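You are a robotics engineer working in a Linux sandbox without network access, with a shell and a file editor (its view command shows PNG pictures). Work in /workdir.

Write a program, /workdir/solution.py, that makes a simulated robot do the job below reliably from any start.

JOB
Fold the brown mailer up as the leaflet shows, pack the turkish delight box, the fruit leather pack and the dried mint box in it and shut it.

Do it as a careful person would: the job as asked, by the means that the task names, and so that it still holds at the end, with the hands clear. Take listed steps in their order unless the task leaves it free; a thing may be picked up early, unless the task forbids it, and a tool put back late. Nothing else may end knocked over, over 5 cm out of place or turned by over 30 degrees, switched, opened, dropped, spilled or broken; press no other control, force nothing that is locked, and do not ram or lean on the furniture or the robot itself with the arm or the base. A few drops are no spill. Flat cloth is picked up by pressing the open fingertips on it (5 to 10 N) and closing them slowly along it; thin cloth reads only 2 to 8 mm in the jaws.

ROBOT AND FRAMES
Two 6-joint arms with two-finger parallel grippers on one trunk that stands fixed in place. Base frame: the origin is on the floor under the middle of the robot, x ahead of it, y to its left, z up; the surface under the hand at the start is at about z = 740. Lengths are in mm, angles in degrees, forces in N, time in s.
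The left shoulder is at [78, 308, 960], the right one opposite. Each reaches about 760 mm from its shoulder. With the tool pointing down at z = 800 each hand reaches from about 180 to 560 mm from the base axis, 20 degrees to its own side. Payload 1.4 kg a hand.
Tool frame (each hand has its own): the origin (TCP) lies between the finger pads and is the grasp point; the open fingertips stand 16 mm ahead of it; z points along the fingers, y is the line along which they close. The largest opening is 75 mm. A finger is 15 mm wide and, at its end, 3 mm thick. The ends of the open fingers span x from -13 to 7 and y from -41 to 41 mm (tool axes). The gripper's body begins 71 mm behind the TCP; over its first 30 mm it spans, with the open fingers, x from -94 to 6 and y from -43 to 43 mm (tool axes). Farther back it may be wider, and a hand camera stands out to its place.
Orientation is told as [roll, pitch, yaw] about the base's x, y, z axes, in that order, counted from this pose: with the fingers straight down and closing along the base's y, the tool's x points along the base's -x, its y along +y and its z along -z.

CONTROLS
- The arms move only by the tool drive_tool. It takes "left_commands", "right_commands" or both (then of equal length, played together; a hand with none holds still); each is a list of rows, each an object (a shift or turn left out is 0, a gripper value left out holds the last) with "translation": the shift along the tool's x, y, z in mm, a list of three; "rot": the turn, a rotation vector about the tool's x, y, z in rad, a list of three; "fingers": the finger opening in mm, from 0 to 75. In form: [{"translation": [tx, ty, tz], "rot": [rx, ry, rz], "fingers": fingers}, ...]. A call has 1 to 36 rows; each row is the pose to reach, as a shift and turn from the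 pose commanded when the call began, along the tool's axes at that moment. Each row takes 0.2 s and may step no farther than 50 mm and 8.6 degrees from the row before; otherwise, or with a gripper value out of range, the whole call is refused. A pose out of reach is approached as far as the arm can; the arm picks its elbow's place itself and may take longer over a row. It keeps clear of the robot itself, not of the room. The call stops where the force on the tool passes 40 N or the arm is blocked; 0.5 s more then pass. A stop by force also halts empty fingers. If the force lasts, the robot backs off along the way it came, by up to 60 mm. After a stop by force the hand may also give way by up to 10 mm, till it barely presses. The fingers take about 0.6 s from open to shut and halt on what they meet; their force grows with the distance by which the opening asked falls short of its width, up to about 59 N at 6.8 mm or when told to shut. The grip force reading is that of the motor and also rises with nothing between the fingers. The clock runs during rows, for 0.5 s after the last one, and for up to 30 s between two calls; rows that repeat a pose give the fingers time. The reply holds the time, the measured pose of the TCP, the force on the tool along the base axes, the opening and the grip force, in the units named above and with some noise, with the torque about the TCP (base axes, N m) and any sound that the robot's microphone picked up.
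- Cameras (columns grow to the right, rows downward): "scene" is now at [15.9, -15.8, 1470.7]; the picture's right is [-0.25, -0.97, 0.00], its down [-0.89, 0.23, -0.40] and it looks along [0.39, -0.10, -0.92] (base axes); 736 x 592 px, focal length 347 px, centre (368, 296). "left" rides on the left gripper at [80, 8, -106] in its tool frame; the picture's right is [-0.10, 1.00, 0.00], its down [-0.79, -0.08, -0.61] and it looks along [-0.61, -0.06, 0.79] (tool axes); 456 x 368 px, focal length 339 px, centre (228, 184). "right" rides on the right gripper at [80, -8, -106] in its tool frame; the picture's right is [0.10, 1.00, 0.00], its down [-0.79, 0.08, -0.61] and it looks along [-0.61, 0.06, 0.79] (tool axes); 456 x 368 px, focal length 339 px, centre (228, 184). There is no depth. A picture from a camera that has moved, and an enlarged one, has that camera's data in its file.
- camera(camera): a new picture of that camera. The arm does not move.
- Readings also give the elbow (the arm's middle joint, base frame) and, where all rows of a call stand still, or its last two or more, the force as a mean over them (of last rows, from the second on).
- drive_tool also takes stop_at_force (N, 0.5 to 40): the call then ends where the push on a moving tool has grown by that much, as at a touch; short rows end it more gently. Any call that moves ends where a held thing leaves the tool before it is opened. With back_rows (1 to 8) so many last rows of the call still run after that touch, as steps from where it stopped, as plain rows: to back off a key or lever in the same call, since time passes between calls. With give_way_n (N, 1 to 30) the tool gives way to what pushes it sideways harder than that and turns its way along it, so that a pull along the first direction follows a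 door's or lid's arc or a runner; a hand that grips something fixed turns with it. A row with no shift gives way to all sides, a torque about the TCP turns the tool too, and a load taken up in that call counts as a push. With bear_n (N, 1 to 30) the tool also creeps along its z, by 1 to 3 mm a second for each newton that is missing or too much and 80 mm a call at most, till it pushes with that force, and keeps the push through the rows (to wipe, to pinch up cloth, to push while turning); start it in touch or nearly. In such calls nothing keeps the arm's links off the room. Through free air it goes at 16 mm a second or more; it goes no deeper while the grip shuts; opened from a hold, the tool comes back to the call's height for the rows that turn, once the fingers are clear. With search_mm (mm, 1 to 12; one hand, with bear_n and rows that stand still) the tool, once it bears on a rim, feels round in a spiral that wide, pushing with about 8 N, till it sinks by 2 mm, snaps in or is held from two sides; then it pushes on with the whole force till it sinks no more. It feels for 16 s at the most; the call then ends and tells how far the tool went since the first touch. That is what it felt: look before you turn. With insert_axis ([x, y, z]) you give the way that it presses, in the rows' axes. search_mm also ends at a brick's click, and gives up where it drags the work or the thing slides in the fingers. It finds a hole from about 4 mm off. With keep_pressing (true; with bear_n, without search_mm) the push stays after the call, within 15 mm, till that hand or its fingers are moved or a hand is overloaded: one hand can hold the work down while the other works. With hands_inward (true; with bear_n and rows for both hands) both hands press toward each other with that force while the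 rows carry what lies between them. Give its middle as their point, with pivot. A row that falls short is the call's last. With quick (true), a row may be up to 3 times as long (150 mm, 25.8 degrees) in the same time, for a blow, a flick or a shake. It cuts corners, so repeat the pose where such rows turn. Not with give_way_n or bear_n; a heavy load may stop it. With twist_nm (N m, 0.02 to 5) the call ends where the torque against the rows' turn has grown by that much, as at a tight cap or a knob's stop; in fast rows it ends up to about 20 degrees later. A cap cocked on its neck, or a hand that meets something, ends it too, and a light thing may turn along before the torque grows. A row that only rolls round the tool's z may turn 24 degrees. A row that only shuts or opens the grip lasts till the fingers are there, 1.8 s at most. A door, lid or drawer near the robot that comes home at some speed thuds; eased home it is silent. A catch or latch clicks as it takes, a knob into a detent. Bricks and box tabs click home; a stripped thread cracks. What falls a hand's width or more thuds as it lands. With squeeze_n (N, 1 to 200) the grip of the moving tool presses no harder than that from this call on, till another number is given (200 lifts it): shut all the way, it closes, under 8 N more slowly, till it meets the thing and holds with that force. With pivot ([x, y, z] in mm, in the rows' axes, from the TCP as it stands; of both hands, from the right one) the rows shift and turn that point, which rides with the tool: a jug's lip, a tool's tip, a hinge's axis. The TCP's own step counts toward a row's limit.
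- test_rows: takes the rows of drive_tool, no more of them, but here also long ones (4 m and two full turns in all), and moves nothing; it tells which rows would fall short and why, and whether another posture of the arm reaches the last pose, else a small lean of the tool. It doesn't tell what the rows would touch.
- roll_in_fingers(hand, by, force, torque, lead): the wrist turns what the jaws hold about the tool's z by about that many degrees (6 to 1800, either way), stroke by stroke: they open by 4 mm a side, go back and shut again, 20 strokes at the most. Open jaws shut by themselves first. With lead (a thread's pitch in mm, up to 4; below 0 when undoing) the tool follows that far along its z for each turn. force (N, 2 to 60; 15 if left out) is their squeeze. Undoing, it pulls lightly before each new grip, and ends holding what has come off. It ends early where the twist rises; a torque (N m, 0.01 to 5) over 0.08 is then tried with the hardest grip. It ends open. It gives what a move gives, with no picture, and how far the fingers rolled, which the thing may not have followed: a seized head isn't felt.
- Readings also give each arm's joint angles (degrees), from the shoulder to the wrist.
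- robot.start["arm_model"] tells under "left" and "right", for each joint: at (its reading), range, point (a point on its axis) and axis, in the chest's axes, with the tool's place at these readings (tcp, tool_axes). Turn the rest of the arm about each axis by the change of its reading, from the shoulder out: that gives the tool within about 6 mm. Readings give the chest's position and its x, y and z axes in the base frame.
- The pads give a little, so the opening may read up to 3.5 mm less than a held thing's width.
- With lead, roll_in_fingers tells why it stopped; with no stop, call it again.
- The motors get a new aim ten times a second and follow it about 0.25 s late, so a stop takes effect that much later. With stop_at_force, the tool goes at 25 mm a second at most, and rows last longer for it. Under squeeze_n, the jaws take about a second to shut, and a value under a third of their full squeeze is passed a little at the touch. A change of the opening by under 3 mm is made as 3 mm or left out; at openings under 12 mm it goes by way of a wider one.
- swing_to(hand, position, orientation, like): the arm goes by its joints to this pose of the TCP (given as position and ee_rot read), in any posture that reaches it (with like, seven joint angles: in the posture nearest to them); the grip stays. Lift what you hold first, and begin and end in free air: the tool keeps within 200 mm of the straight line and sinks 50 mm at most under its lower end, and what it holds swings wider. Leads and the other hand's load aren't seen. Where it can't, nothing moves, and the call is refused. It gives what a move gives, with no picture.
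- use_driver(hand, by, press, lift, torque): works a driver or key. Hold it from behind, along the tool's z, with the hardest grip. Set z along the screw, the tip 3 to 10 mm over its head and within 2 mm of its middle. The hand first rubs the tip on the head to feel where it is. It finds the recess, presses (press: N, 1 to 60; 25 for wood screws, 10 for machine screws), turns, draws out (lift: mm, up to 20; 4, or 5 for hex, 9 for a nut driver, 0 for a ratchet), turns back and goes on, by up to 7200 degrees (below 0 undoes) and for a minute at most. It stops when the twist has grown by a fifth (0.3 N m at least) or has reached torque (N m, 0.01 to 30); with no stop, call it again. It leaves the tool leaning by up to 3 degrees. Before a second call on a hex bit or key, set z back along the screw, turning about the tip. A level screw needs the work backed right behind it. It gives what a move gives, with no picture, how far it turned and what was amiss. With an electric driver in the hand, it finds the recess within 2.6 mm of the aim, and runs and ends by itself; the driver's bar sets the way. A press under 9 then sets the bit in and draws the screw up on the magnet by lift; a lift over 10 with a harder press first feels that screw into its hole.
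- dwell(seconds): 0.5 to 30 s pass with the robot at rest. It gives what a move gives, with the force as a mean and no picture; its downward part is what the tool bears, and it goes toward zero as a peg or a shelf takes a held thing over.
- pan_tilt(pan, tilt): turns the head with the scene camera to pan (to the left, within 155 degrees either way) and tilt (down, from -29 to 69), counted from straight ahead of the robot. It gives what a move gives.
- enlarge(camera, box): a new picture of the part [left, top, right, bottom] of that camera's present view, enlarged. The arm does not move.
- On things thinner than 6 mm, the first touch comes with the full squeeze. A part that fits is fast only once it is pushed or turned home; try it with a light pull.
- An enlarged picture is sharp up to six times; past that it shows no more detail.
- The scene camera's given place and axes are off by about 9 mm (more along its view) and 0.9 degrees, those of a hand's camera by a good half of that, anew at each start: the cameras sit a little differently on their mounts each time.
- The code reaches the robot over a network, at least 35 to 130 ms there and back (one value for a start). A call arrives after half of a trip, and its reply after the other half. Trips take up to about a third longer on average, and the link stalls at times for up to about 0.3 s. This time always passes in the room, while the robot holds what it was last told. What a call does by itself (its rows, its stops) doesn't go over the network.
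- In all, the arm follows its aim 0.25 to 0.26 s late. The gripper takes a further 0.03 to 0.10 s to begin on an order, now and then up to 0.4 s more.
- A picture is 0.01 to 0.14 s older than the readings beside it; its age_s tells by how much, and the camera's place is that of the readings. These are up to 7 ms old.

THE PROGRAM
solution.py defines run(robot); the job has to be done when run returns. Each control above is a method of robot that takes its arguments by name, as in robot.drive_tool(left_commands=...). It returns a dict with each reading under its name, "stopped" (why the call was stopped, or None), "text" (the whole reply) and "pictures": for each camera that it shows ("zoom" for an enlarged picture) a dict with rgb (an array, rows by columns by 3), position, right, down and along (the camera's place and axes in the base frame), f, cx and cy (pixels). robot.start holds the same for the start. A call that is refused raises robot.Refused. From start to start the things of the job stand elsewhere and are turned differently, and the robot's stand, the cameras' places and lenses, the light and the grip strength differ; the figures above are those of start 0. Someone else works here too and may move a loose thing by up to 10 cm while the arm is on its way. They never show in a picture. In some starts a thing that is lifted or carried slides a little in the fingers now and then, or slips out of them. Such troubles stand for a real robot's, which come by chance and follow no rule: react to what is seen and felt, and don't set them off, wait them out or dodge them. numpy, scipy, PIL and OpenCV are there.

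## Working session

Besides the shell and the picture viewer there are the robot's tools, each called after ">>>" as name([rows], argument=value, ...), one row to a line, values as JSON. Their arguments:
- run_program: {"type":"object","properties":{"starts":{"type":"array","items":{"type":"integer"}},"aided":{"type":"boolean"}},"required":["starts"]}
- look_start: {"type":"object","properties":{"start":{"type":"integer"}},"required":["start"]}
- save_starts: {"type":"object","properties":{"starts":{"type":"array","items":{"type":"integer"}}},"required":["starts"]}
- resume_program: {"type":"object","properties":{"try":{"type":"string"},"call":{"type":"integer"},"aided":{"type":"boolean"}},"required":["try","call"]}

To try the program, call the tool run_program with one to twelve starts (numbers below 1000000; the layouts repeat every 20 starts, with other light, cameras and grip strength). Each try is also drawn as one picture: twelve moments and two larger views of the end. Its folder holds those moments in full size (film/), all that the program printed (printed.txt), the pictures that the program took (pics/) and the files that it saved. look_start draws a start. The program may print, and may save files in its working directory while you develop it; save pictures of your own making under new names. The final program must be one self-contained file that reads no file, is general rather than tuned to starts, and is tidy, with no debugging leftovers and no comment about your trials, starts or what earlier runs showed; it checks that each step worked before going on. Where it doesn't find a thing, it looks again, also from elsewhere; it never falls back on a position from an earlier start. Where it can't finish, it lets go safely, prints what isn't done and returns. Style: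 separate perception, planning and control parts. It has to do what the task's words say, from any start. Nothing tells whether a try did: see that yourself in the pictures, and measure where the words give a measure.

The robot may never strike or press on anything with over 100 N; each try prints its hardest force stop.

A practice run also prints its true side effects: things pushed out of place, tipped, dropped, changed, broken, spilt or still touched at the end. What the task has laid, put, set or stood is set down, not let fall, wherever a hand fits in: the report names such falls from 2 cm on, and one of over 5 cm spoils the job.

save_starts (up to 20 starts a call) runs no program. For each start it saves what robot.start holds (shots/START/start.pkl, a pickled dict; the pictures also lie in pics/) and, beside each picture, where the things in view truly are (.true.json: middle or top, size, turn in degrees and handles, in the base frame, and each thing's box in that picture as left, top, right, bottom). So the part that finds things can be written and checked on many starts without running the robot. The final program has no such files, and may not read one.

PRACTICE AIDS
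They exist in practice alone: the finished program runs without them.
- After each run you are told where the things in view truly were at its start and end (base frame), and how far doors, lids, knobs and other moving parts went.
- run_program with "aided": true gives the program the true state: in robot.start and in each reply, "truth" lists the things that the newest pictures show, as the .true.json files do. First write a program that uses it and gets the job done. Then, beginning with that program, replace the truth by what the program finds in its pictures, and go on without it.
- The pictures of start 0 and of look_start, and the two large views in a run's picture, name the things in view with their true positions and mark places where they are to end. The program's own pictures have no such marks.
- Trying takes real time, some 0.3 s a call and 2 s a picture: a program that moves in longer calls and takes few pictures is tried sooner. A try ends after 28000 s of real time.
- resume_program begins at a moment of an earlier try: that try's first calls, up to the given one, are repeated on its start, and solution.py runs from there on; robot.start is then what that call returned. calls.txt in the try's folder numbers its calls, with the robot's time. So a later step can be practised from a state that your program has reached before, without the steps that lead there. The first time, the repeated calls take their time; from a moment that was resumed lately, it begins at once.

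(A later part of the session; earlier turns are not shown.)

>>> run_program(starts=[110,111,112,113,114,115,116,117,118,119,123,124], aided=true)

```text
start 110: the program ran to its end; ended at 159 s after 99 calls; force stops 0; side effects: none; picture: runs/106_start110/film.png
truly, at the start (base frame, mm): brown mailer middle [295.0, -115.0, 741.0], turned -144.0 degrees; turkish delight box middle [684.0, 36.0, 751.0], turned -93.0 degrees; brown mailer inside top [297.0, -118.0, 743.0], turned -144.0 degrees; fruit leather pack middle [555.0, 239.0, 749.0], turned -101.0 degrees; dried mint box middle [571.0, -32.0, 749.0], turned 142.0 degrees; brown mailer back wall middle [348.0, -186.0, 741.0], turned to -0.0 degrees (shut 90.0, open 0.0); brown mailer lid middle [400.0, -256.0, 741.0], turned to -0.0 degrees (shut 90.0, open 0.0); brown mailer right back ear middle [254.0, -253.0, 741.0], turned to 0.0 degrees (shut 90.0, open 0.0); brown mailer left back ear middle [439.0, -117.0, 741.0], turned to 0.0 degrees (shut 90.0, open 0.0); brown mailer right lid wing middle [315.0, -320.0, 741.0], turned to 0.0 degrees (shut 90.0, open 0.0); brown mailer left lid wing middle [485.0, -194.0, 741.0], turned to 0.0 degrees (shut 90.0, open 0.0); brown mailer left front ear middle [335.0, 24.0, 741.0], turned to -0.0 degrees (shut 90.0, open 0.0); brown mailer right outer wall middle [194.0, -189.0, 741.0], turned to -0.0 degrees (shut 90.0, open 0.0); brown mailer left outer wall middle [396.0, -40.0, 741.0], turned to -0.0 degrees (shut 90.0, open 0.0); brown mailer tuck flap middle [449.0, -324.0, 741.0], turned to -0.0 degrees (shut 90.0, open 0.0); brown mailer front wall middle [242.0, -43.0, 741.0], turned to 0.0 degrees (shut 90.0, open 0.0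)
truly, at the end (base frame, mm): brown mailer middle [286.0, -113.0, 742.0], turned -140.0 degrees; turkish delight box middle [684.0, 36.0, 751.0], turned -93.0 degrees; brown mailer inside top [289.0, -116.0, 743.0], turned -140.0 degrees; fruit leather pack middle [555.0, 239.0, 749.0], turned -101.0 degrees; dried mint box middle [473.0, 52.0, 751.0], turned 146.0 degrees; brown mailer right lid wing middle [320.0, -316.0, 742.0], turned to 0.0 degrees (shut 90.0, open 0.0); brown mailer right back ear middle [255.0, -254.0, 742.0], turned to 0.0 degrees (shut 90.0, open 0.0); mailer leaflet middle [552.0, -472.0, 873.0], turned -143.0 degrees; brown mailer lid middle [400.0, -247.0, 742.0], turned to 0.0 degrees (shut 90.0, open 0.0); brown mailer tuck flap middle [455.0, -311.0, 742.0], turned to -0.0 degrees (shut 90.0, open 0.0); brown mailer back wall middle [344.0, -181.0, 741.0], turned to -0.0 degrees (shut 90.0, open 0.0); brown mailer right wall top middle [163.0, -218.0, 742.0], turned to 0.0 degrees (shut 90.0, open 0.0); brown mailer right outer wall middle [190.0, -195.0, 742.0], turned to 0.0 degrees (shut 90.0, open 0.0); brown mailer right inner wall middle [136.0, -241.0, 742.0], turned to 0.0 degrees (shut 90.0, open 0.0); brown mailer left lid wing middle [481.0, -179.0, 742.0], turned to 0.0 degrees (shut 90.0, open 0.0)
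truly, parts that move: brown mailer back wall turns from 90 (shut) to 0 (open) degrees: -0 at the start, -0 to -0 on the way, -0 at the end; brown mailer lid turns from 90 (shut) to 0 (open) degrees: -0 at the start, -0 to -0 on the way, 0 at the end; brown mailer right back ear turns from 90 (shut) to 0 (open) degrees: 0 at the start, 0 to 0 on the way, 0 at the end; brown mailer left back ear turns from 90 (shut) to 0 (open) degrees: 0 at the start, 0 to 0 on the way, 0 at the end; brown mailer right lid wing turns from 90 (shut) to 0 (open) degrees: 0 at the start, 0 to 0 on the way, 0 at the end; brown mailer left lid wing turns from 90 (shut) to 0 (open) degrees: 0 at the start, 0 to 0 on the way, 0 at the end; brown mailer left front ear turns from 90 (shut) to 0 (open) degrees: -0 at the start, -0 to -0 on the way, 0 at the end; brown mailer right outer wall turns from 90 (shut) to 0 (open) degrees: -0 at the start, -0 to -0 on the way, 0 at the end
Could not put the things aside: there is no room to put the dried mint box aside.
Could not put the things aside: there is no room to put the dried mint box aside.
Could not put the things aside: there is no room to put the dried mint box aside.
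Could not put the things aside: there is no room to put the dried mint box aside.

start 111: the program ran to its end; ended at 1374 s after 604 calls; force stops 0; side effects: none; picture: runs/106_start111/film.png
truly, at the start (base frame, mm): brown mailer middle [384.0, -187.0, 741.0], turned -77.0 degrees; turkish delight box middle [514.0, 52.0, 751.0], turned 96.0 degrees; brown mailer inside top [387.0, -186.0, 743.0], turned -77.0 degrees; fruit leather pack middle [399.0, 99.0, 749.0], turned 0.0 degrees; dried mint box middle [499.0, 158.0, 749.0], turned -159.0 degrees; brown mailer front wall middle [297.0, -207.0, 741.0], turned to 0.0 degrees (shut 90.0, open 0.0); brown mailer left front ear middle [272.0, -95.0, 741.0], turned to -0.0 degrees (shut 90.0, open 0.0); brown mailer left outer wall middle [355.0, -64.0, 741.0], turned to -0.0 degrees (shut 90.0, open 0.0); brown mailer left wall top middle [347.0, -29.0, 741.0], turned to 0.0 degrees (shut 90.0, open 0.0); brown mailer right front ear middle [324.0, -319.0, 741.0], turned to -0.0 degrees (shut 90.0, open 0.0); brown mailer left inner wall middle [339.0, 5.0, 741.0], turned to 0.0 degrees (shut 90.0, open 0.0); brown mailer back wall middle [470.0, -167.0, 741.0], turned to -0.0 degrees (shut 90.0, open 0.0); brown mailer left back ear middle [443.0, -55.0, 741.0], turned to 0.0 degrees (shut 90.0, open 0.0); brown mailer right outer wall middle [412.0, -310.0, 741.0], turned to -0.0 degrees (shut 90.0, open 0.0); brown mailer right wall top middle [420.0, -345.0, 741.0], turned to 0.0 degrees (shut 90.0, open 0.0); brown mailer right back ear middle [495.0, -279.0, 741.0], turned to 0.0 degrees (shut 90.0, open 0.0)
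truly, at the end (base frame, mm): brown mailer middle [379.0, -2.0, 741.0], turned -92.0 degrees; dried mint box middle [387.0, 3.0, 792.0], turned -91.0 degrees; brown mailer right wall top middle [376.0, -92.0, 807.0], turned to 78.8 degrees (shut 90.0, open 0.0); brown mailer left wall top middle [381.0, 88.0, 807.0], turned to 87.7 degrees (shut 90.0, open 0.0); brown mailer left outer wall middle [381.0, 91.0, 774.0], turned to 89.6 degrees (shut 90.0, open 0.0); brown mailer right outer wall middle [376.0, -96.0, 774.0], turned to 89.7 degrees (shut 90.0, open 0.0); brown mailer left inner wall middle [381.0, 84.0, 775.0], turned to 91.6 degrees (shut 90.0, open 0.0); brown mailer right inner wall middle [376.0, -89.0, 776.0], turned to 100.5 degrees (shut 90.0, open 0.0); brown mailer left lid wing middle [382.0, 76.0, 781.0], turned to 99.5 degrees (shut 90.0, open 0.0); brown mailer right lid wing middle [378.0, -80.0, 780.0], turned to 99.4 degrees (shut 90.0, open 0.0); brown mailer lid middle [379.0, -2.0, 804.0], turned to 91.4 degrees (shut 90.0, open 0.0); brown mailer front wall middle [322.0, -1.0, 774.0], turned to 89.3 degrees (shut 90.0, open 0.0); brown mailer tuck flap middle [325.0, -1.0, 773.0], turned to 88.2 degrees (shut 90.0, open 0.0); brown mailer back wall middle [434.0, -4.0, 774.0], turned to 91.0 degrees (shut 90.0, open 0.0)
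truly, parts that move: brown mailer front wall turns from 90 (shut) to 0 (open) degrees: 0 at the start, 0 to 148.7 on the way, 89.3 at the end; brown mailer left front ear turns from 90 (shut) to 0 (open) degrees: -0 at the start, -28.3 to 137.9 on the way, 89.5 at the end; brown mailer left outer wall turns from 90 (shut) to 0 (open) degrees: -0 at the start, -4.5 to 90.5 on the way, 89.6 at the end; brown mailer left wall top turns from 90 (shut) to 0 (open) degrees: 0 at the start, 0 to 88.4 on the way, 87.7 at the end; brown mailer right front ear turns from 90 (shut) to 0 (open) degrees: -0 at the start, -28.3 to 137.9 on the way, 89.5 at the end; brown mailer left inner wall turns from 90 (shut) to 0 (open) degrees: 0 at the start, 0 to 124.9 on the way, 91.6 at the end; brown mailer back wall turns from 90 (shut) to 0 (open) degrees: -0 at the start, -11.1 to 91.2 on the way, 91 at the end; brown mailer left back ear turns from 90 (shut) to 0 (open) degrees: 0 at the start, 0 to 124.4 on the way, 89.5 at the end
REACHED 19 t=1374

start 112: the program ran to its end; ended at 1207 s after 543 calls; force stops 0; side effects: none; picture: runs/106_start112/film.png
truly, at the start (base frame, mm): brown mailer middle [237.0, -238.0, 741.0], turned -112.0 degrees; turkish delight box middle [369.0, 126.0, 751.0], turned 159.0 degrees; brown mailer inside top [241.0, -239.0, 743.0], turned -112.0 degrees; fruit leather pack middle [442.0, 6.0, 749.0], turned 48.0 degrees; dried mint box middle [494.0, 162.0, 749.0], turned -136.0 degrees; brown mailer left outer wall middle [284.0, -121.0, 741.0], turned to -0.0 degrees (shut 90.0, open 0.0); brown mailer left back ear middle [362.0, -164.0, 741.0], turned to 0.0 degrees (shut 90.0, open 0.0); brown mailer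 left wall top middle [298.0, -88.0, 741.0], turned to 0.0 degrees (shut 90.0, open 0.0); brown mailer back wall middle [320.0, -271.0, 741.0], turned to -0.0 degrees (shut 90.0, open 0.0); brown mailer left front ear middle [199.0, -99.0, 741.0], turned to -0.0 degrees (shut 90.0, open 0.0); brown mailer left inner wall middle [311.0, -55.0, 741.0], turned to 0.0 degrees (shut 90.0, open 0.0); brown mailer front wall middle [155.0, -205.0, 741.0], turned to 0.0 degrees (shut 90.0, open 0.0); brown mailer left lid wing middle [441.0, -206.0, 741.0], turned to 0.0 degrees (shut 90.0, open 0.0); brown mailer lid middle [401.0, -304.0, 741.0], turned to -0.0 degrees (shut 90.0, open 0.0); brown mailer right back ear middle [276.0, -377.0, 741.0], turned to 0.0 degrees (shut 90.0, open 0.0); brown mailer right outer wall middle [190.0, -355.0, 741.0], turned to -0.0 degrees (shut 90.0, open 0.0)
truly, at the end (base frame, mm): brown mailer middle [317.0, 23.0, 771.0], turned -107.0 degrees; turkish delight box middle [478.0, 478.0, 751.0], turned 93.0 degrees; fruit leather pack middle [374.0, 483.0, 749.0], turned -27.0 degrees; dried mint box middle [282.0, 459.0, 749.0], turned -177.0 degrees; brown mailer right inner wall middle [304.0, -146.0, 831.0], turned to 26.8 degrees (shut 90.0, open 0.0); brown mailer left inner wall middle [375.0, 211.0, 772.0], turned to 0.1 degrees (shut 90.0, open 0.0); brown mailer left front ear middle [333.0, 116.0, 817.0], turned to 80.1 degrees (shut 90.0, open 0.0); brown mailer right wall top middle [294.0, -126.0, 804.0], turned to 3.0 degrees (shut 90.0, open 0.0); brown mailer left wall top middle [365.0, 178.0, 772.0], turned to 0.2 degrees (shut 90.0, open 0.0); brown mailer left outer wall middle [354.0, 143.0, 772.0], turned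 to 0.4 degrees (shut 90.0, open 0.0); brown mailer right outer wall middle [292.0, -95.0, 787.0], turned to 35.0 degrees (shut 90.0, open 0.0); brown mailer right front ear middle [279.0, -64.0, 816.0], turned to 80.8 degrees (shut 90.0, open 0.0); brown mailer front wall middle [285.0, 32.0, 829.0], turned to 86.0 degrees (shut 90.0, open 0.0); brown mailer right back ear middle [362.0, -94.0, 768.0], turned to 68.7 degrees (shut 90.0, open 0.0)
truly, parts that move: brown mailer left outer wall turns from 90 (shut) to 0 (open) degrees: -0 at the start, -0 to 1.5 on the way, 0.4 at the end; brown mailer left back ear turns from 90 (shut) to 0 (open) degrees: 0 at the start, 0 to 122.6 on the way, 71.2 at the end; brown mailer left wall top turns from 90 (shut) to 0 (open) degrees: 0 at the start, 0 to 0.3 on the way, 0.2 at the end; brown mailer back wall turns from 90 (shut) to 0 (open) degrees: -0 at the start, -8.7 to 84.6 on the way, 37.1 at the end; brown mailer left front ear turns from 90 (shut) to 0 (open) degrees: -0 at the start, -23.5 to 137.3 on the way, 80.1 at the end; brown mailer left inner wall turns from 90 (shut) to 0 (open) degrees: 0 at the start, -0.1 to 0.1 on the way, 0.1 at the end; brown mailer front wall turns from 90 (shut) to 0 (open) degrees: 0 at the start, 0 to 146.7 on the way, 86 at the end; brown mailer left lid wing turns from 90 (shut) to 0 (open) degrees: 0 at the start, 0 to 1.4 on the way, 1.2 at the end
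Could not roll the right side: right hand out of reach, approached as far as the arm can: row 1 (row 1: the arm would meet the robot's body; short by 16.0 mm and 5.0 degrees).
Could not roll the right side: right hand out of reach, approached as far as the arm can: row 1 (row 1: the arm would meet the robot's body; short by 21.0 mm and 5.0 degrees).
Could not roll the right side: right hand out of reach, approached as far as the arm can: row 1 (row 1: the arm would meet the robot's body; short by 19.0 mm and 5.0 degrees).
Could not roll the right side: right hand out of reach, approached as far as the arm can: row 1 (row 1: the arm would meet the robot's body; short by 24.0 mm and 6.0 degrees).
Could not roll the right side: right hand out of reach, approached as far as the arm can: row 1 (row 1: the arm would meet the robot's body; short by 21.0 mm and 5.0 degrees).
Could not lock the right side: right hand out of reach, approached as far as the arm can: row 1 (row 1: the arm would meet the robot's body; short by 4.0 mm and 1.0 degrees).
The right hand is held up: right hand out of reach, approached as far as the arm can: row 1 (row 1: the arm would meet the robot's body; short by 4.0 mm and 1.0 degrees).
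The right hand is held up: right hand out of reach, approached as far as the arm can: row 1 (row 1: the arm would meet the robot's body; short by 4.0 mm and 1.0 degrees).
The right hand is held up: right hand out of reach, approached as far as the arm can: row 1 (row 1: the arm would meet the robot's body; short by 4.0 mm and 1.0 degrees).
Could not lock the right side: the mailer is not seen clearly.
The right hand is held up: right hand out of reach, approached as far as the arm can: row 1 (row 1: the arm would meet the robot's body; short by 3.0 mm and 1.0 degrees).
The right hand is held up: right hand out of reach, approached as far as the arm can: row 1 (row 1: the arm would meet the robot's body; short by 3.0 mm and 1.0 degrees).
The right hand is held up: right hand out of reach, approached as far as the arm can: row 1 (row 1: the arm would meet the robot's body; short by 3.0 mm and 1.0 degrees).
Could not lock the right side: the mailer is not seen clearly.
Could not lock the right side: the mailer is not seen clearly.

start 113: the program ran to its end; ended at 1201 s after 427 calls; force stops 2, the hardest at 53 N; side effects: none; picture: runs/106_start113/film.png
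truly, at the start (base frame, mm): brown mailer middle [373.0, -182.0, 741.0], turned -115.0 degrees; turkish delight box middle [459.0, 100.0, 751.0], turned 171.0 degrees; brown mailer inside top [377.0, -183.0, 743.0], turned -115.0 degrees; fruit leather pack middle [582.0, 67.0, 749.0], turned 169.0 degrees; dried mint box middle [275.0, 69.0, 749.0], turned -59.0 degrees; brown mailer front wall middle [293.0, -145.0, 741.0], turned to 0.0 degrees (shut 90.0, open 0.0); brown mailer right outer wall middle [321.0, -296.0, 741.0], turned to -0.0 degrees (shut 90.0, open 0.0); brown mailer right front ear middle [246.0, -250.0, 741.0], turned to -0.0 degrees (shut 90.0, open 0.0); brown mailer back wall middle [454.0, -219.0, 741.0], turned to -0.0 degrees (shut 90.0, open 0.0); brown mailer right wall top middle [306.0, -329.0, 741.0], turned to 0.0 degrees (shut 90.0, open 0.0); brown mailer right back ear middle [405.0, -323.0, 741.0], turned to 0.0 degrees (shut 90.0, open 0.0); brown mailer left front ear middle [342.0, -41.0, 741.0], turned to -0.0 degrees (shut 90.0, open 0.0); brown mailer right inner wall middle [291.0, -361.0, 741.0], turned to 0.0 degrees (shut 90.0, open 0.0); brown mailer left inner wall middle [456.0, -3.0, 741.0], turned to 0.0 degrees (shut 90.0, open 0.0); brown mailer left outer wall middle [426.0, -67.0, 741.0], turned to -0.0 degrees (shut 90.0, open 0.0); brown mailer left wall top middle [441.0, -35.0, 741.0], turned to 0.0 degrees (shut 90.0, open 0.0)
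truly, at the end (base frame, mm): brown mailer middle [362.0, -8.0, 777.0], turned -92.0 degrees; turkish delight box middle [477.0, 382.0, 751.0], turned 92.0 degrees; brown mailer inside top [366.0, -9.0, 776.0], turned -92.0 degrees; fruit leather pack middle [294.0, 440.0, 749.0], turned 152.0 degrees; dried mint box middle [397.0, 381.0, 749.0], turned -88.0 degrees; brown mailer right inner wall middle [387.0, -150.0, 815.0], turned to 73.6 degrees (shut 90.0, open 0.0); brown mailer left inner wall middle [369.0, 189.0, 778.0], turned to -0.0 degrees (shut 90.0, open 0.0); brown mailer right wall top middle [369.0, -167.0, 792.0], turned to 37.4 degrees (shut 90.0, open 0.0); brown mailer right front ear middle [350.0, -106.0, 827.0], turned to 70.8 degrees (shut 90.0, open 0.0); brown mailer left wall top middle [367.0, 153.0, 778.0], turned to 0.1 degrees (shut 90.0, open 0.0); brown mailer left front ear middle [358.0, 86.0, 827.0], turned to 79.4 degrees (shut 90.0, open 0.0); brown mailer right outer wall middle [363.0, -133.0, 784.0], turned to 15.5 degrees (shut 90.0, open 0.0); brown mailer left outer wall middle [366.0, 117.0, 777.0], turned to 0.0 degrees (shut 90.0, open 0.0)
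truly, parts that move: brown mailer front wall turns from 90 (shut) to 0 (open) degrees: 0 at the start, 0 to 146.4 on the way, 82.5 at the end; brown mailer right outer wall turns from 90 (shut) to 0 (open) degrees: -0 at the start, -0.7 to 90.7 on the way, 15.5 at the end; brown mailer right front ear turns from 90 (shut) to 0 (open) degrees: -0 at the start, -23 to 138.1 on the way, 70.8 at the end; brown mailer back wall turns from 90 (shut) to 0 (open) degrees: -0 at the start, -11.8 to 85.6 on the way, 38.9 at the end; brown mailer right wall top turns from 90 (shut) to 0 (open) degrees: 0 at the start, -0.1 to 67 on the way, 37.4 at the end; brown mailer right back ear turns from 90 (shut) to 0 (open) degrees: 0 at the start, 0 to 122.7 on the way, 71.2 at the end; brown mailer left front ear turns from 90 (shut) to 0 (open) degrees: -0 at the start, -23 to 137.8 on the way, 79.4 at the end; brown mailer right inner wall turns from 90 (shut) to 0 (open) degrees: 0 at the start, -0.1 to 128.2 on the way, 73.6 at the end
Could not fold the front wall: stopped in row 2 (right hand): the force on the tool passed its limit at 40 N (the readings are from after the stop); the commanded pose is now the measured one.
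Could not lock the right side: the tabs of the right side have not clicked home.
Could not lock the right side: the mailer is not seen clearly.
Could not lock the right side: the mailer is not seen clearly.
Could not lock the right side: the mailer is not seen clearly.

start 114: the program ran to its end; ended at 125 s after 111 calls; force stops 0; side effects: none; picture: runs/106_start114/film.png
truly, at the start (base frame, mm): brown mailer middle [281.0, -52.0, 741.0], turned -116.0 degrees; turkish delight box middle [480.0, 289.0, 751.0], turned 172.0 degrees; brown mailer inside top [284.0, -54.0, 743.0], turned -116.0 degrees; fruit leather pack middle [480.0, 106.0, 749.0], turned -180.0 degrees; dried mint box middle [213.0, 181.0, 749.0], turned -116.0 degrees; brown mailer back wall middle [361.0, -91.0, 741.0], turned to -0.0 degrees (shut 90.0, open 0.0); brown mailer right outer wall middle [225.0, -165.0, 741.0], turned to -0.0 degrees (shut 90.0, open 0.0); brown mailer front wall middle [201.0, -13.0, 741.0], turned to 0.0 degrees (shut 90.0, open 0.0); brown mailer right back ear middle [309.0, -194.0, 741.0], turned to 0.0 degrees (shut 90.0, open 0.0); brown mailer left inner wall middle [368.0, 125.0, 741.0], turned to 0.0 degrees (shut 90.0, open 0.0); brown mailer right wall top middle [210.0, -197.0, 741.0], turned to 0.0 degrees (shut 90.0, open 0.0); brown mailer left wall top middle [352.0, 93.0, 741.0], turned to 0.0 degrees (shut 90.0, open 0.0); brown mailer left outer wall middle [336.0, 61.0, 741.0], turned to -0.0 degrees (shut 90.0, open 0.0); brown mailer left front ear middle [253.0, 90.0, 741.0], turned to -0.0 degrees (shut 90.0, open 0.0); brown mailer right inner wall middle [194.0, -229.0, 741.0], turned to 0.0 degrees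 (shut 90.0, open 0.0); brown mailer left back ear middle [410.0, 13.0, 741.0], turned to 0.0 degrees (shut 90.0, open 0.0)
truly, at the end (base frame, mm): brown mailer middle [281.0, -52.0, 741.0], turned -116.0 degrees; turkish delight box middle [480.0, 289.0, 751.0], turned 172.0 degrees; brown mailer inside top [284.0, -54.0, 743.0], turned -116.0 degrees; fruit leather pack middle [480.0, 106.0, 749.0], turned -180.0 degrees; dried mint box middle [213.0, 181.0, 749.0], turned -116.0 degrees; brown mailer right lid wing middle [393.0, -225.0, 741.0], turned to 0.0 degrees (shut 90.0, open 0.0); brown mailer right back ear middle [309.0, -194.0, 741.0], turned to 0.0 degrees (shut 90.0, open 0.0); brown mailer right inner wall middle [194.0, -229.0, 741.0], turned to 0.0 degrees (shut 90.0, open 0.0); brown mailer right wall top middle [210.0, -197.0, 741.0], turned to 0.0 degrees (shut 90.0, open 0.0); brown mailer right outer wall middle [225.0, -165.0, 741.0], turned to -0.0 degrees (shut 90.0, open 0.0); brown mailer lid middle [439.0, -130.0, 741.0], turned to -0.0 degrees (shut 90.0, open 0.0); brown mailer left inner wall middle [368.0, 125.0, 741.0], turned to 0.0 degrees (shut 90.0, open 0.0); brown mailer back wall middle [361.0, -91.0, 741.0], turned to -0.0 degrees (shut 90.0, open 0.0)
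truly, parts that move: brown mailer back wall turns from 90 (shut) to 0 (open) degrees: -0 at the start, -0 to -0 on the way, -0 at the end; brown mailer right outer wall turns from 90 (shut) to 0 (open) degrees: -0 at the start, -0 to -0 on the way, -0 at the end; brown mailer front wall turns from 90 (shut) to 0 (open) degrees: 0 at the start, 0 to 0 on the way, 0 at the end; brown mailer right back ear turns from 90 (shut) to 0 (open) degrees: 0 at the start, 0 to 0 on the way, 0 at the end; brown mailer left inner wall turns from 90 (shut) to 0 (open) degrees: 0 at the start, 0 to 0 on the way, 0 at the end; brown mailer right wall top turns from 90 (shut) to 0 (open) degrees: 0 at the start, 0 to 0 on the way, 0 at the end; brown mailer left wall top turns from 90 (shut) to 0 (open) degrees: 0 at the start, 0 to 0 on the way, 0 at the end; brown mailer left outer wall turns from 90 (shut) to 0 (open) degrees: -0 at the start, -0 to -0 on the way, -0 at the end
Could not put the things aside: left hand out of reach, approached as far as the arm can: row 1 (row 1: the arm would meet the robot's body; short by 36.0 mm and 1.0 degrees).
Could not put the things aside: left hand out of reach, approached as far as the arm can: row 1 (row 1: the arm would meet the robot's body; short by 39.0 mm and 2.0 degrees).
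Could not put the things aside: left hand out of reach, approached as far as the arm can: row 1 (row 1: the arm would meet the robot's body; short by 38.0 mm and 1.0 degrees).
Could not put the things aside: left hand out of reach, approached as far as the arm can: row 1 (row 1: the arm would meet the robot's body; short by 40.0 mm and 1.0 degrees).

start 115: the program crashed; ended at 211 s after 113 calls; force stops 0; side effects: parcel right side is still touched; parcel left side is still touched; picture: runs/106_start115/film.png
truly, at the start (base frame, mm): brown mailer middle [336.0, -293.0, 741.0], turned -75.0 degrees; turkish delight box middle [534.0, 57.0, 751.0], turned 174.0 degrees; brown mailer inside top [340.0, -292.0, 743.0], turned -75.0 degrees; fruit leather pack middle [450.0, -56.0, 749.0], turned -95.0 degrees; dried mint box middle [333.0, 87.0, 749.0], turned -4.0 degrees; brown mailer left outer wall middle [304.0, -171.0, 741.0], turned to -0.0 degrees (shut 90.0, open 0.0); brown mailer left front ear middle [222.0, -205.0, 741.0], turned to -0.0 degrees (shut 90.0, open 0.0); brown mailer left wall top middle [295.0, -137.0, 741.0], turned to 0.0 degrees (shut 90.0, open 0.0); brown mailer front wall middle [251.0, -316.0, 741.0], turned to 0.0 degrees (shut 90.0, open 0.0); brown mailer left back ear middle [391.0, -160.0, 741.0], turned to 0.0 degrees (shut 90.0, open 0.0); brown mailer back wall middle [423.0, -270.0, 741.0], turned to -0.0 degrees (shut 90.0, open 0.0); brown mailer left inner wall middle [286.0, -103.0, 741.0], turned to 0.0 degrees (shut 90.0, open 0.0); brown mailer left lid wing middle [480.0, -145.0, 741.0], turned to 0.0 degrees (shut 90.0, open 0.0); brown mailer right outer wall middle [369.0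, -415.0, 741.0], turned to -0.0 degrees (shut 90.0, open 0.0); brown mailer lid middle [507.0, -248.0, 741.0], turned to -0.0 degrees (shut 90.0, open 0.0); brown mailer right front ear middle [281.0, -427.0, 741.0], turned to -0.0 degrees (shut 90.0, open 0.0)
truly, at the end (base frame, mm): brown mailer middle [386.0, 71.0, 741.0], turned -96.0 degrees; turkish delight box middle [498.0, 373.0, 751.0], turned 90.0 degrees; brown mailer inside top [390.0, 71.0, 743.0], turned -96.0 degrees; fruit leather pack middle [318.0, 406.0, 749.0], turned -90.0 degrees; dried mint box middle [398.0, 401.0, 749.0], turned -90.0 degrees; brown mailer right wall top middle [369.0, -90.0, 741.0], turned to 0.2 degrees (shut 90.0, open 0.0); brown mailer right outer wall middle [373.0, -54.0, 741.0], turned to -0.0 degrees (shut 90.0, open 0.0); brown mailer left outer wall middle [399.0, 197.0, 741.0], turned to -0.0 degrees (shut 90.0, open 0.0); brown mailer right inner wall middle [365.0, -125.0, 742.0], turned to 0.0 degrees (shut 90.0, open 0.0); brown mailer left wall top middle [402.0, 232.0, 742.0], turned to 0.1 degrees (shut 90.0, open 0.0); brown mailer left back ear middle [485.0, 177.0, 742.0], turned to 0.0 degrees (shut 90.0, open 0.0); brown mailer right back ear middle [461.0, -52.0, 742.0], turned to 0.0 degrees (shut 90.0, open 0.0); brown mailer left front ear middle [310.0, 195.0, 742.0], turned to 0.0 degrees (shut 90.0, open 0.0); brown mailer right front ear middle [287.0, -34.0, 742.0], turned to 0.0 degrees (shut 90.0, open 0.0); brown mailer left inner wall middle [406.0, 267.0, 742.0], turned to 0.1 degrees (shut 90.0, open 0.0); brown mailer back wall middle [474.0, 62.0, 741.0], turned to 0.0 degrees (shut 90.0, open 0.0)
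truly, parts that move: brown mailer left outer wall turns from 90 (shut) to 0 (open) degrees: -0 at the start, -0 to 0.1 on the way, -0 at the end; brown mailer left front ear turns from 90 (shut) to 0 (open) degrees: -0 at the start, -0 to -0 on the way, 0 at the end; brown mailer left wall top turns from 90 (shut) to 0 (open) degrees: 0 at the start, -0.1 to 0.1 on the way, 0.1 at the end; brown mailer front wall turns from 90 (shut) to 0 (open) degrees: 0 at the start, 0 to 0 on the way, 0 at the end; brown mailer left back ear turns from 90 (shut) to 0 (open) degrees: 0 at the start, 0 to 0 on the way, 0 at the end; brown mailer back wall turns from 90 (shut) to 0 (open) degrees: -0 at the start, -0 to -0 on the way, 0 at the end; brown mailer left inner wall turns from 90 (shut) to 0 (open) degrees: 0 at the start, -0.1 to 0.1 on the way, 0.1 at the end; brown mailer left lid wing turns from 90 (shut) to 0 (open) degrees: 0 at the start, 0 to 0 on the way, 0 at the end
solution.py:37: RuntimeWarning: invalid value encountered in divide
  return a / np.linalg.norm(a)
  r = _umath_linalg.det(a, signature=signature)
Traceback (most recent call last):
  File "solution.py", line 2049, in run
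    if RETRY: ok = job.attempt(steps[i])
                   ~~~~~~~~~~~^^^^^^^^^^
  File "solution.py", line 1275, in attempt
    step.action(*step.arguments)
    ~~~~~~~~~~~^^^^^^^^^^^^^^^^^
  File "solution.py", line 1594, in slide_blank
    self.arms.move({hand: [pressing(linkage[hand], b.at(*spot), 8, 3 * unit(b.at(*spot) - a.at(*spot)))
    ~~~~~~~~~~~~~~^^^^^^^^^^^^^^^^^^^^^^^^^^^^^^^^^^^^^^^^^^^^^^^^^^^^^^^^^^^^^^^^^^^^^^^^^^^^^^^^^^^^^
  File "solution.py", line 339, in move
    steps, why = self._play(steps, options)
                 ~~~~~~~~~~^^^^^^^^^^^^^^^^
  File "solution.py", line 384, in _play
    aims = {hand: self._aims(hand, s) for hand, s in steps.items()}
                  ~~~~~~~~~~^^^^^^^^^
  File "solution.py", line 376, in _aims
    twist = spin_of(rot0.T @ rot)
  File "solution.py", line 58, in spin_of
    return Rotation.from_matrix(rot).as_rotvec(degrees=True)
           ~~~~~~~~~~~~~~~~~~~~^^^^^
  File "scipy/spatial/transform/_rotation.pyx", line 1159, in scipy.spatial.transform._rotation.Rotation.from_matrix
numpy.linalg.LinAlgError: SVD did not converge

start 116: the program ran to its end; ended at 1319 s after 452 calls; force stops 1, the hardest at 45 N; side effects: none; picture: runs/106_start116/film.png
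truly, at the start (base frame, mm): brown mailer middle [322.0, -262.0, 741.0], turned -67.0 degrees; turkish delight box middle [467.0, 237.0, 751.0], turned 82.0 degrees; brown mailer inside top [326.0, -260.0, 743.0], turned -67.0 degrees; fruit leather pack middle [276.0, 155.0, 749.0], turned 66.0 degrees; dried mint box middle [341.0, 26.0, 749.0], turned -75.0 degrees; brown mailer back wall middle [405.0, -227.0, 741.0], turned to -0.0 degrees (shut 90.0, open 0.0); brown mailer front wall middle [241.0, -296.0, 741.0], turned to 0.0 degrees (shut 90.0, open 0.0); brown mailer left outer wall middle [274.0, -146.0, 741.0], turned to -0.0 degrees (shut 90.0, open 0.0); brown mailer left back ear middle [359.0, -122.0, 741.0], turned to 0.0 degrees (shut 90.0, open 0.0); brown mailer left front ear middle [197.0, -190.0, 741.0], turned to -0.0 degrees (shut 90.0, open 0.0); brown mailer left inner wall middle [246.0, -80.0, 741.0], turned to 0.0 degrees (shut 90.0, open 0.0); brown mailer left wall top middle [260.0, -113.0, 741.0], turned to 0.0 degrees (shut 90.0, open 0.0); brown mailer right outer wall middle [371.0, -378.0, 741.0], turned to -0.0 degrees (shut 90.0, open 0.0); brown mailer right back ear middle [448.0, -334.0, 741.0], turned to 0.0 degrees (shut 90.0, open 0.0); brown mailer right front ear middle [286.0, -402.0, 741.0], turned to -0.0 degrees (shut 90.0, open 0.0); brown mailer lid middle [485.0, -194.0, 741.0], turned to -0.0 degrees (shut 90.0, open 0.0)
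truly, at the end (base frame, mm): brown mailer middle [410.0, -20.0, 777.0], turned -54.0 degrees; turkish delight box middle [521.0, 376.0, 751.0], turned 90.0 degrees; brown mailer inside top [413.0, -17.0, 776.0], turned -54.0 degrees; fruit leather pack middle [398.0, 400.0, 749.0], turned 90.0 degrees; dried mint box middle [317.0, 403.0, 749.0], turned -89.0 degrees; brown mailer left inner wall middle [294.0, 139.0, 778.0], turned to -0.1 degrees (shut 90.0, open 0.0); brown mailer left wall top middle [315.0, 111.0, 778.0], turned to -0.1 degrees (shut 90.0, open 0.0); brown mailer left front ear middle [349.0, 52.0, 827.0], turned to 80.9 degrees (shut 90.0, open 0.0); brown mailer right front ear middle [460.0, -100.0, 826.0], turned to 80.5 degrees (shut 90.0, open 0.0); brown mailer left outer wall middle [336.0, 82.0, 777.0], turned to 0.2 degrees (shut 90.0, open 0.0); brown mailer front wall middle [388.0, -36.0, 840.0], turned to 82.0 degrees (shut 90.0, open 0.0); brown mailer left back ear middle [408.0, 107.0, 765.0], turned to 56.6 degrees (shut 90.0, open 0.0); brown mailer left lid wing middle [480.0, 163.0, 745.0], turned to 0.8 degrees (shut 90.0, open 0.0)
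truly, parts that move: brown mailer back wall turns from 90 (shut) to 0 (open) degrees: -0 at the start, -6.3 to 83.9 on the way, 42.9 at the end; brown mailer front wall turns from 90 (shut) to 0 (open) degrees: 0 at the start, 0 to 143.6 on the way, 82 at the end; brown mailer left outer wall turns from 90 (shut) to 0 (open) degrees: -0 at the start, -0.1 to 6 on the way, 0.2 at the end; brown mailer left back ear turns from 90 (shut) to 0 (open) degrees: 0 at the start, 0 to 122.3 on the way, 56.6 at the end; brown mailer left front ear turns from 90 (shut) to 0 (open) degrees: -0 at the start, -15 to 137.9 on the way, 80.9 at the end; brown mailer left inner wall turns from 90 (shut) to 0 (open) degrees: 0 at the start, -0.1 to 0 on the way, -0.1 at the end; brown mailer left wall top turns from 90 (shut) to 0 (open) degrees: 0 at the start, -0.1 to 0.1 on the way, -0.1 at the end; brown mailer right outer wall turns from 90 (shut) to 0 (open) degrees: -0 at the start, -2.6 to 90.7 on the way, 48.5 at the end
Could not roll the right side: stopped in row 7 (right hand): the force on the tool passed its limit at 45 N (the readings are from after the stop); the commanded pose is now the measured one.
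Could not lock the right side: the tabs of the right side have not clicked home.
Could not lock the right side: the mailer is not seen clearly.
Could not lock the right side: the mailer is not seen clearly.
Could not lock the right side: the mailer is not seen clearly.

start 117: the program ran to its end; ended at 225 s after 161 calls; force stops 0; side effects: none; picture: runs/106_start117/film.png
truly, at the start (base frame, mm): brown mailer middle [463.0, -186.0, 741.0], turned -88.0 degrees; turkish delight box middle [621.0, 185.0, 751.0], turned 163.0 degrees; brown mailer inside top [467.0, -186.0, 743.0], turned -88.0 degrees; fruit leather pack middle [557.0, 38.0, 749.0], turned -66.0 degrees; dried mint box middle [380.0, 206.0, 749.0], turned 178.0 degrees; brown mailer front wall middle [375.0, -190.0, 741.0], turned to 0.0 degrees (shut 90.0, open 0.0); brown mailer left front ear middle [371.0, -75.0, 741.0], turned to -0.0 degrees (shut 90.0, open 0.0); brown mailer right front ear middle [380.0, -305.0, 741.0], turned to -0.0 degrees (shut 90.0, open 0.0); brown mailer left outer wall middle [458.0, -60.0, 741.0], turned to -0.0 degrees (shut 90.0, open 0.0); brown mailer right outer wall middle [468.0, -312.0, 741.0], turned to -0.0 degrees (shut 90.0, open 0.0); brown mailer left wall top middle [457.0, -25.0, 741.0], turned to 0.0 degrees (shut 90.0, open 0.0); brown mailer right wall top middle [470.0, -348.0, 741.0], turned to 0.0 degrees (shut 90.0, open 0.0); brown mailer back wall middle [552.0, -183.0, 741.0], turned to -0.0 degrees (shut 90.0, open 0.0); brown mailer left inner wall middle [455.0, 11.0, 741.0], turned to 0.0 degrees (shut 90.0, open 0.0); brown mailer right inner wall middle [471.0, -383.0, 741.0], turned to 0.0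 degrees (shut 90.0, open 0.0); brown mailer left back ear middle [546.0, -68.0, 741.0], turned to 0.0 degrees (shut 90.0, open 0.0)
truly, at the end (base frame, mm): brown mailer middle [463.0, -186.0, 741.0], turned -88.0 degrees; turkish delight box middle [621.0, 185.0, 751.0], turned 163.0 degrees; brown mailer inside top [467.0, -186.0, 743.0], turned -88.0 degrees; fruit leather pack middle [557.0, 38.0, 749.0], turned -66.0 degrees; dried mint box middle [380.0, 206.0, 749.0], turned 178.0 degrees; brown mailer right front ear middle [380.0, -305.0, 741.0], turned to -0.0 degrees (shut 90.0, open 0.0); brown mailer right wall top middle [470.0, -348.0, 741.0], turned to 0.0 degrees (shut 90.0, open 0.0); brown mailer right inner wall middle [471.0, -383.0, 741.0], turned to 0.0 degrees (shut 90.0, open 0.0); brown mailer right outer wall middle [468.0, -312.0, 741.0], turned to -0.0 degrees (shut 90.0, open 0.0); brown mailer front wall middle [375.0, -190.0, 741.0], turned to 0.0 degrees (shut 90.0, open 0.0)
truly, parts that move: brown mailer front wall turns from 90 (shut) to 0 (open) degrees: 0 at the start, 0 to 0 on the way, 0 at the end; brown mailer left front ear turns from 90 (shut) to 0 (open) degrees: -0 at the start, -0 to -0 on the way, -0 at the end; brown mailer right front ear turns from 90 (shut) to 0 (open) degrees: -0 at the start, -0 to -0 on the way, -0 at the end; brown mailer left outer wall turns from 90 (shut) to 0 (open) degrees: -0 at the start, -0 to -0 on the way, -0 at the end; brown mailer right outer wall turns from 90 (shut) to 0 (open) degrees: -0 at the start, -0 to -0 on the way, -0 at the end; brown mailer left wall top turns from 90 (shut) to 0 (open) degrees: 0 at the start, 0 to 0 on the way, 0 at the end; brown mailer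 right wall top turns from 90 (shut) to 0 (open) degrees: 0 at the start, 0 to 0 on the way, 0 at the end; brown mailer back wall turns from 90 (shut) to 0 (open) degrees: -0 at the start, -0 to -0 on the way, -0 at the end
Could not put the things aside: the dried mint box cannot be taken.
Could not put the things aside: the dried mint box cannot be taken.
Could not put the things aside: the dried mint box cannot be taken.
Could not put the things aside: the dried mint box cannot be taken.

start 118: the program ran to its end; ended at 1557 s after 667 calls; force stops 0; side effects: none; picture: runs/106_start118/film.png
truly, at the start (base frame, mm): brown mailer middle [293.0, -236.0, 741.0], turned -103.0 degrees; turkish delight box middle [424.0, 222.0, 751.0], turned 138.0 degrees; brown mailer inside top [297.0, -237.0, 743.0], turned -103.0 degrees; fruit leather pack middle [486.0, 44.0, 749.0], turned -116.0 degrees; dried mint box middle [384.0, 103.0, 749.0], turned 38.0 degrees; brown mailer left back ear middle [405.0, -144.0, 741.0], turned to 0.0 degrees (shut 90.0, open 0.0); brown mailer left outer wall middle [322.0, -113.0, 741.0], turned to -0.0 degrees (shut 90.0, open 0.0); brown mailer back wall middle [380.0, -256.0, 741.0], turned to -0.0 degrees (shut 90.0, open 0.0); brown mailer left wall top middle [330.0, -78.0, 741.0], turned to 0.0 degrees (shut 90.0, open 0.0); brown mailer left inner wall middle [339.0, -44.0, 741.0], turned to 0.0 degrees (shut 90.0, open 0.0); brown mailer left lid wing middle [489.0, -173.0, 741.0], turned to 0.0 degrees (shut 90.0, open 0.0); brown mailer left front ear middle [234.0, -104.0, 741.0], turned to -0.0 degrees (shut 90.0, open 0.0); brown mailer lid middle [465.0, -276.0, 741.0], turned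 to -0.0 degrees (shut 90.0, open 0.0); brown mailer front wall middle [207.0, -215.0, 741.0], turned to 0.0 degrees (shut 90.0, open 0.0); brown mailer right back ear middle [352.0, -368.0, 741.0], turned to 0.0 degrees (shut 90.0, open 0.0); brown mailer right outer wall middle [264.0, -358.0, 741.0], turned to -0.0 degrees (shut 90.0, open 0.0)
truly, at the end (base frame, mm): brown mailer middle [384.0, -2.0, 741.0], turned -91.0 degrees; dried mint box middle [391.0, 0.0, 792.0], turned 90.0 degrees; brown mailer right wall top middle [383.0, -92.0, 807.0], turned to 81.9 degrees (shut 90.0, open 0.0); brown mailer left wall top middle [385.0, 88.0, 807.0], turned to 83.0 degrees (shut 90.0, open 0.0); brown mailer right outer wall middle [383.0, -96.0, 774.0], turned to 89.6 degrees (shut 90.0, open 0.0); brown mailer left outer wall middle [385.0, 91.0, 774.0], turned to 89.6 degrees (shut 90.0, open 0.0); brown mailer right inner wall middle [383.0, -88.0, 775.0], turned to 97.4 degrees (shut 90.0, open 0.0); brown mailer left inner wall middle [385.0, 84.0, 775.0], turned to 96.4 degrees (shut 90.0, open 0.0); brown mailer right lid wing middle [384.0, -80.0, 780.0], turned to 99.6 degrees (shut 90.0, open 0.0); brown mailer left lid wing middle [386.0, 76.0, 781.0], turned to 99.6 degrees (shut 90.0, open 0.0); brown mailer lid middle [384.0, -2.0, 804.0], turned to 91.5 degrees (shut 90.0, open 0.0); brown mailer front wall middle [327.0, -1.0, 774.0], turned to 89.3 degrees (shut 90.0, open 0.0); brown mailer tuck flap middle [330.0, -1.0, 773.0], turned to 88.1 degrees (shut 90.0, open 0.0); brown mailer back wall middle [440.0, -3.0, 774.0], turned to 90.9 degrees (shut 90.0, open 0.0)
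truly, parts that move: brown mailer left back ear turns from 90 (shut) to 0 (open) degrees: 0 at the start, 0 to 123.1 on the way, 89.5 at the end; brown mailer left outer wall turns from 90 (shut) to 0 (open) degrees: -0 at the start, -4.7 to 90.5 on the way, 89.6 at the end; brown mailer back wall turns from 90 (shut) to 0 (open) degrees: -0 at the start, -8.6 to 91.2 on the way, 90.9 at the end; brown mailer left wall top turns from 90 (shut) to 0 (open) degrees: 0 at the start, 0 to 84.5 on the way, 83 at the end; brown mailer left inner wall turns from 90 (shut) to 0 (open) degrees: 0 at the start, -0.1 to 126.8 on the way, 96.4 at the end; brown mailer left lid wing turns from 90 (shut) to 0 (open) degrees: 0 at the start, 0 to 172 on the way, 99.6 at the end; brown mailer left front ear turns from 90 (shut) to 0 (open) degrees: -0 at the start, -18.1 to 137.5 on the way, 89.5 at the end; brown mailer lid turns from 90 (shut) to 0 (open) degrees: -0 at the start, -24.3 to 91.5 on the way, 91.5 at the end
REACHED 19 t=1557

start 119: the program ran to its end; ended at 1298 s after 576 calls; force stops 0; side effects: none; picture: runs/106_start119/film.png
truly, at the start (base frame, mm): brown mailer middle [280.0, -77.0, 741.0], turned -86.0 degrees; turkish delight box middle [512.0, 194.0, 751.0], turned 132.0 degrees; brown mailer inside top [284.0, -76.0, 743.0], turned -86.0 degrees; fruit leather pack middle [415.0, 312.0, 749.0], turned -57.0 degrees; dried mint box middle [253.0, 246.0, 749.0], turned 36.0 degrees; brown mailer front wall middle [191.0, -82.0, 741.0], turned to 0.0 degrees (shut 90.0, open 0.0); brown mailer left outer wall middle [272.0, 49.0, 741.0], turned to -0.0 degrees (shut 90.0, open 0.0); brown mailer back wall middle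 [369.0, -71.0, 741.0], turned to -0.0 degrees (shut 90.0, open 0.0); brown mailer left front ear middle [185.0, 32.0, 741.0], turned to -0.0 degrees (shut 90.0, open 0.0); brown mailer left inner wall middle [267.0, 120.0, 741.0], turned to 0.0 degrees (shut 90.0, open 0.0); brown mailer left back ear middle [360.0, 44.0, 741.0], turned to 0.0 degrees (shut 90.0, open 0.0); brown mailer left wall top middle [269.0, 85.0, 741.0], turned to 0.0 degrees (shut 90.0, open 0.0); brown mailer right outer wall middle [288.0, -202.0, 741.0], turned to -0.0 degrees (shut 90.0, open 0.0); brown mailer right front ear middle [200.0, -197.0, 741.0], turned to -0.0 degrees (shut 90.0, open 0.0); brown mailer right back ear middle [375.0, -185.0, 741.0], turned to 0.0 degrees (shut 90.0, open 0.0); brown mailer lid middle [456.0, -65.0, 741.0], turned to -0.0 degrees (shut 90.0, open 0.0)
truly, at the end (base frame, mm): brown mailer middle [376.0, -20.0, 741.0], turned -80.0 degrees; turkish delight box middle [295.0, 470.0, 751.0], turned -177.0 degrees; brown mailer inside top [380.0, -19.0, 743.0], turned -80.0 degrees; fruit leather pack middle [496.0, 404.0, 749.0], turned -87.0 degrees; dried mint box middle [395.0, 462.0, 749.0], turned -88.0 degrees; brown mailer left lid wing middle [440.0, 98.0, 857.0], turned to 1.2 degrees (shut 90.0, open 0.0); brown mailer right lid wing middle [476.0, -111.0, 857.0], turned to -1.4 degrees (shut 90.0, open 0.0); brown mailer left inner wall middle [343.0, 174.0, 742.0], turned to -0.0 degrees (shut 90.0, open 0.0); brown mailer right wall top middle [391.0, -109.0, 807.0], turned to 88.2 degrees (shut 90.0, open 0.0); brown mailer left wall top middle [349.0, 139.0, 742.0], turned to 0.1 degrees (shut 90.0, open 0.0); brown mailer right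 outer wall middle [392.0, -112.0, 774.0], turned to 89.6 degrees (shut 90.0, open 0.0); brown mailer right inner wall middle [390.0, -105.0, 775.0], turned to 91.2 degrees (shut 90.0, open 0.0); brown mailer left back ear middle [394.0, 82.0, 774.0], turned to 71.0 degrees (shut 90.0, open 0.0); brown mailer left front ear middle [328.0, 69.0, 773.0], turned to 76.2 degrees (shut 90.0, open 0.0); brown mailer tuck flap middle [491.0, -1.0, 933.0], turned to 0.6 degrees (shut 90.0, open 0.0); brown mailer right back ear middle [424.0, -103.0, 774.0], turned to 89.5 degrees (shut 90.0, open 0.0)
truly, parts that move: brown mailer front wall turns from 90 (shut) to 0 (open) degrees: 0 at the start, 0 to 143.6 on the way, 88.9 at the end; brown mailer left outer wall turns from 90 (shut) to 0 (open) degrees: -0 at the start, -0 to 2.5 on the way, 0.2 at the end; brown mailer back wall turns from 90 (shut) to 0 (open) degrees: -0 at the start, -8.4 to 86.5 on the way, 85.9 at the end; brown mailer left front ear turns from 90 (shut) to 0 (open) degrees: -0 at the start, -15.1 to 138.5 on the way, 76.2 at the end; brown mailer left inner wall turns from 90 (shut) to 0 (open) degrees: 0 at the start, 0 to 0 on the way, -0 at the end; brown mailer left back ear turns from 90 (shut) to 0 (open) degrees: 0 at the start, 0 to 122.2 on the way, 71 at the end; brown mailer left wall top turns from 90 (shut) to 0 (open) degrees: 0 at the start, 0 to 0.2 on the way, 0.1 at the end; brown mailer right outer wall turns from 90 (shut) to 0 (open) degrees: -0 at the start, -0 to 90.9 on the way, 89.6 at the end
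Could not lock the right side: the tabs of the right side have not clicked home.
Could not lock the right side: the tabs of the right side have not clicked home.
Could not lock the right side: left hand out of reach, approached as far as the arm can: row 1 (row 1: the arm would meet the robot's body; short by 31.0 mm and 0.0 degrees).
Could not lock the right side: left hand out of reach, approached as far as the arm can: row 1 (row 1: the arm would meet the robot's body; short by 27.0 mm and 1.0 degrees).

start 123: the program ran to its end; ended at 1389 s after 612 calls; force stops 0; side effects: none; picture: runs/106_start123/film.png
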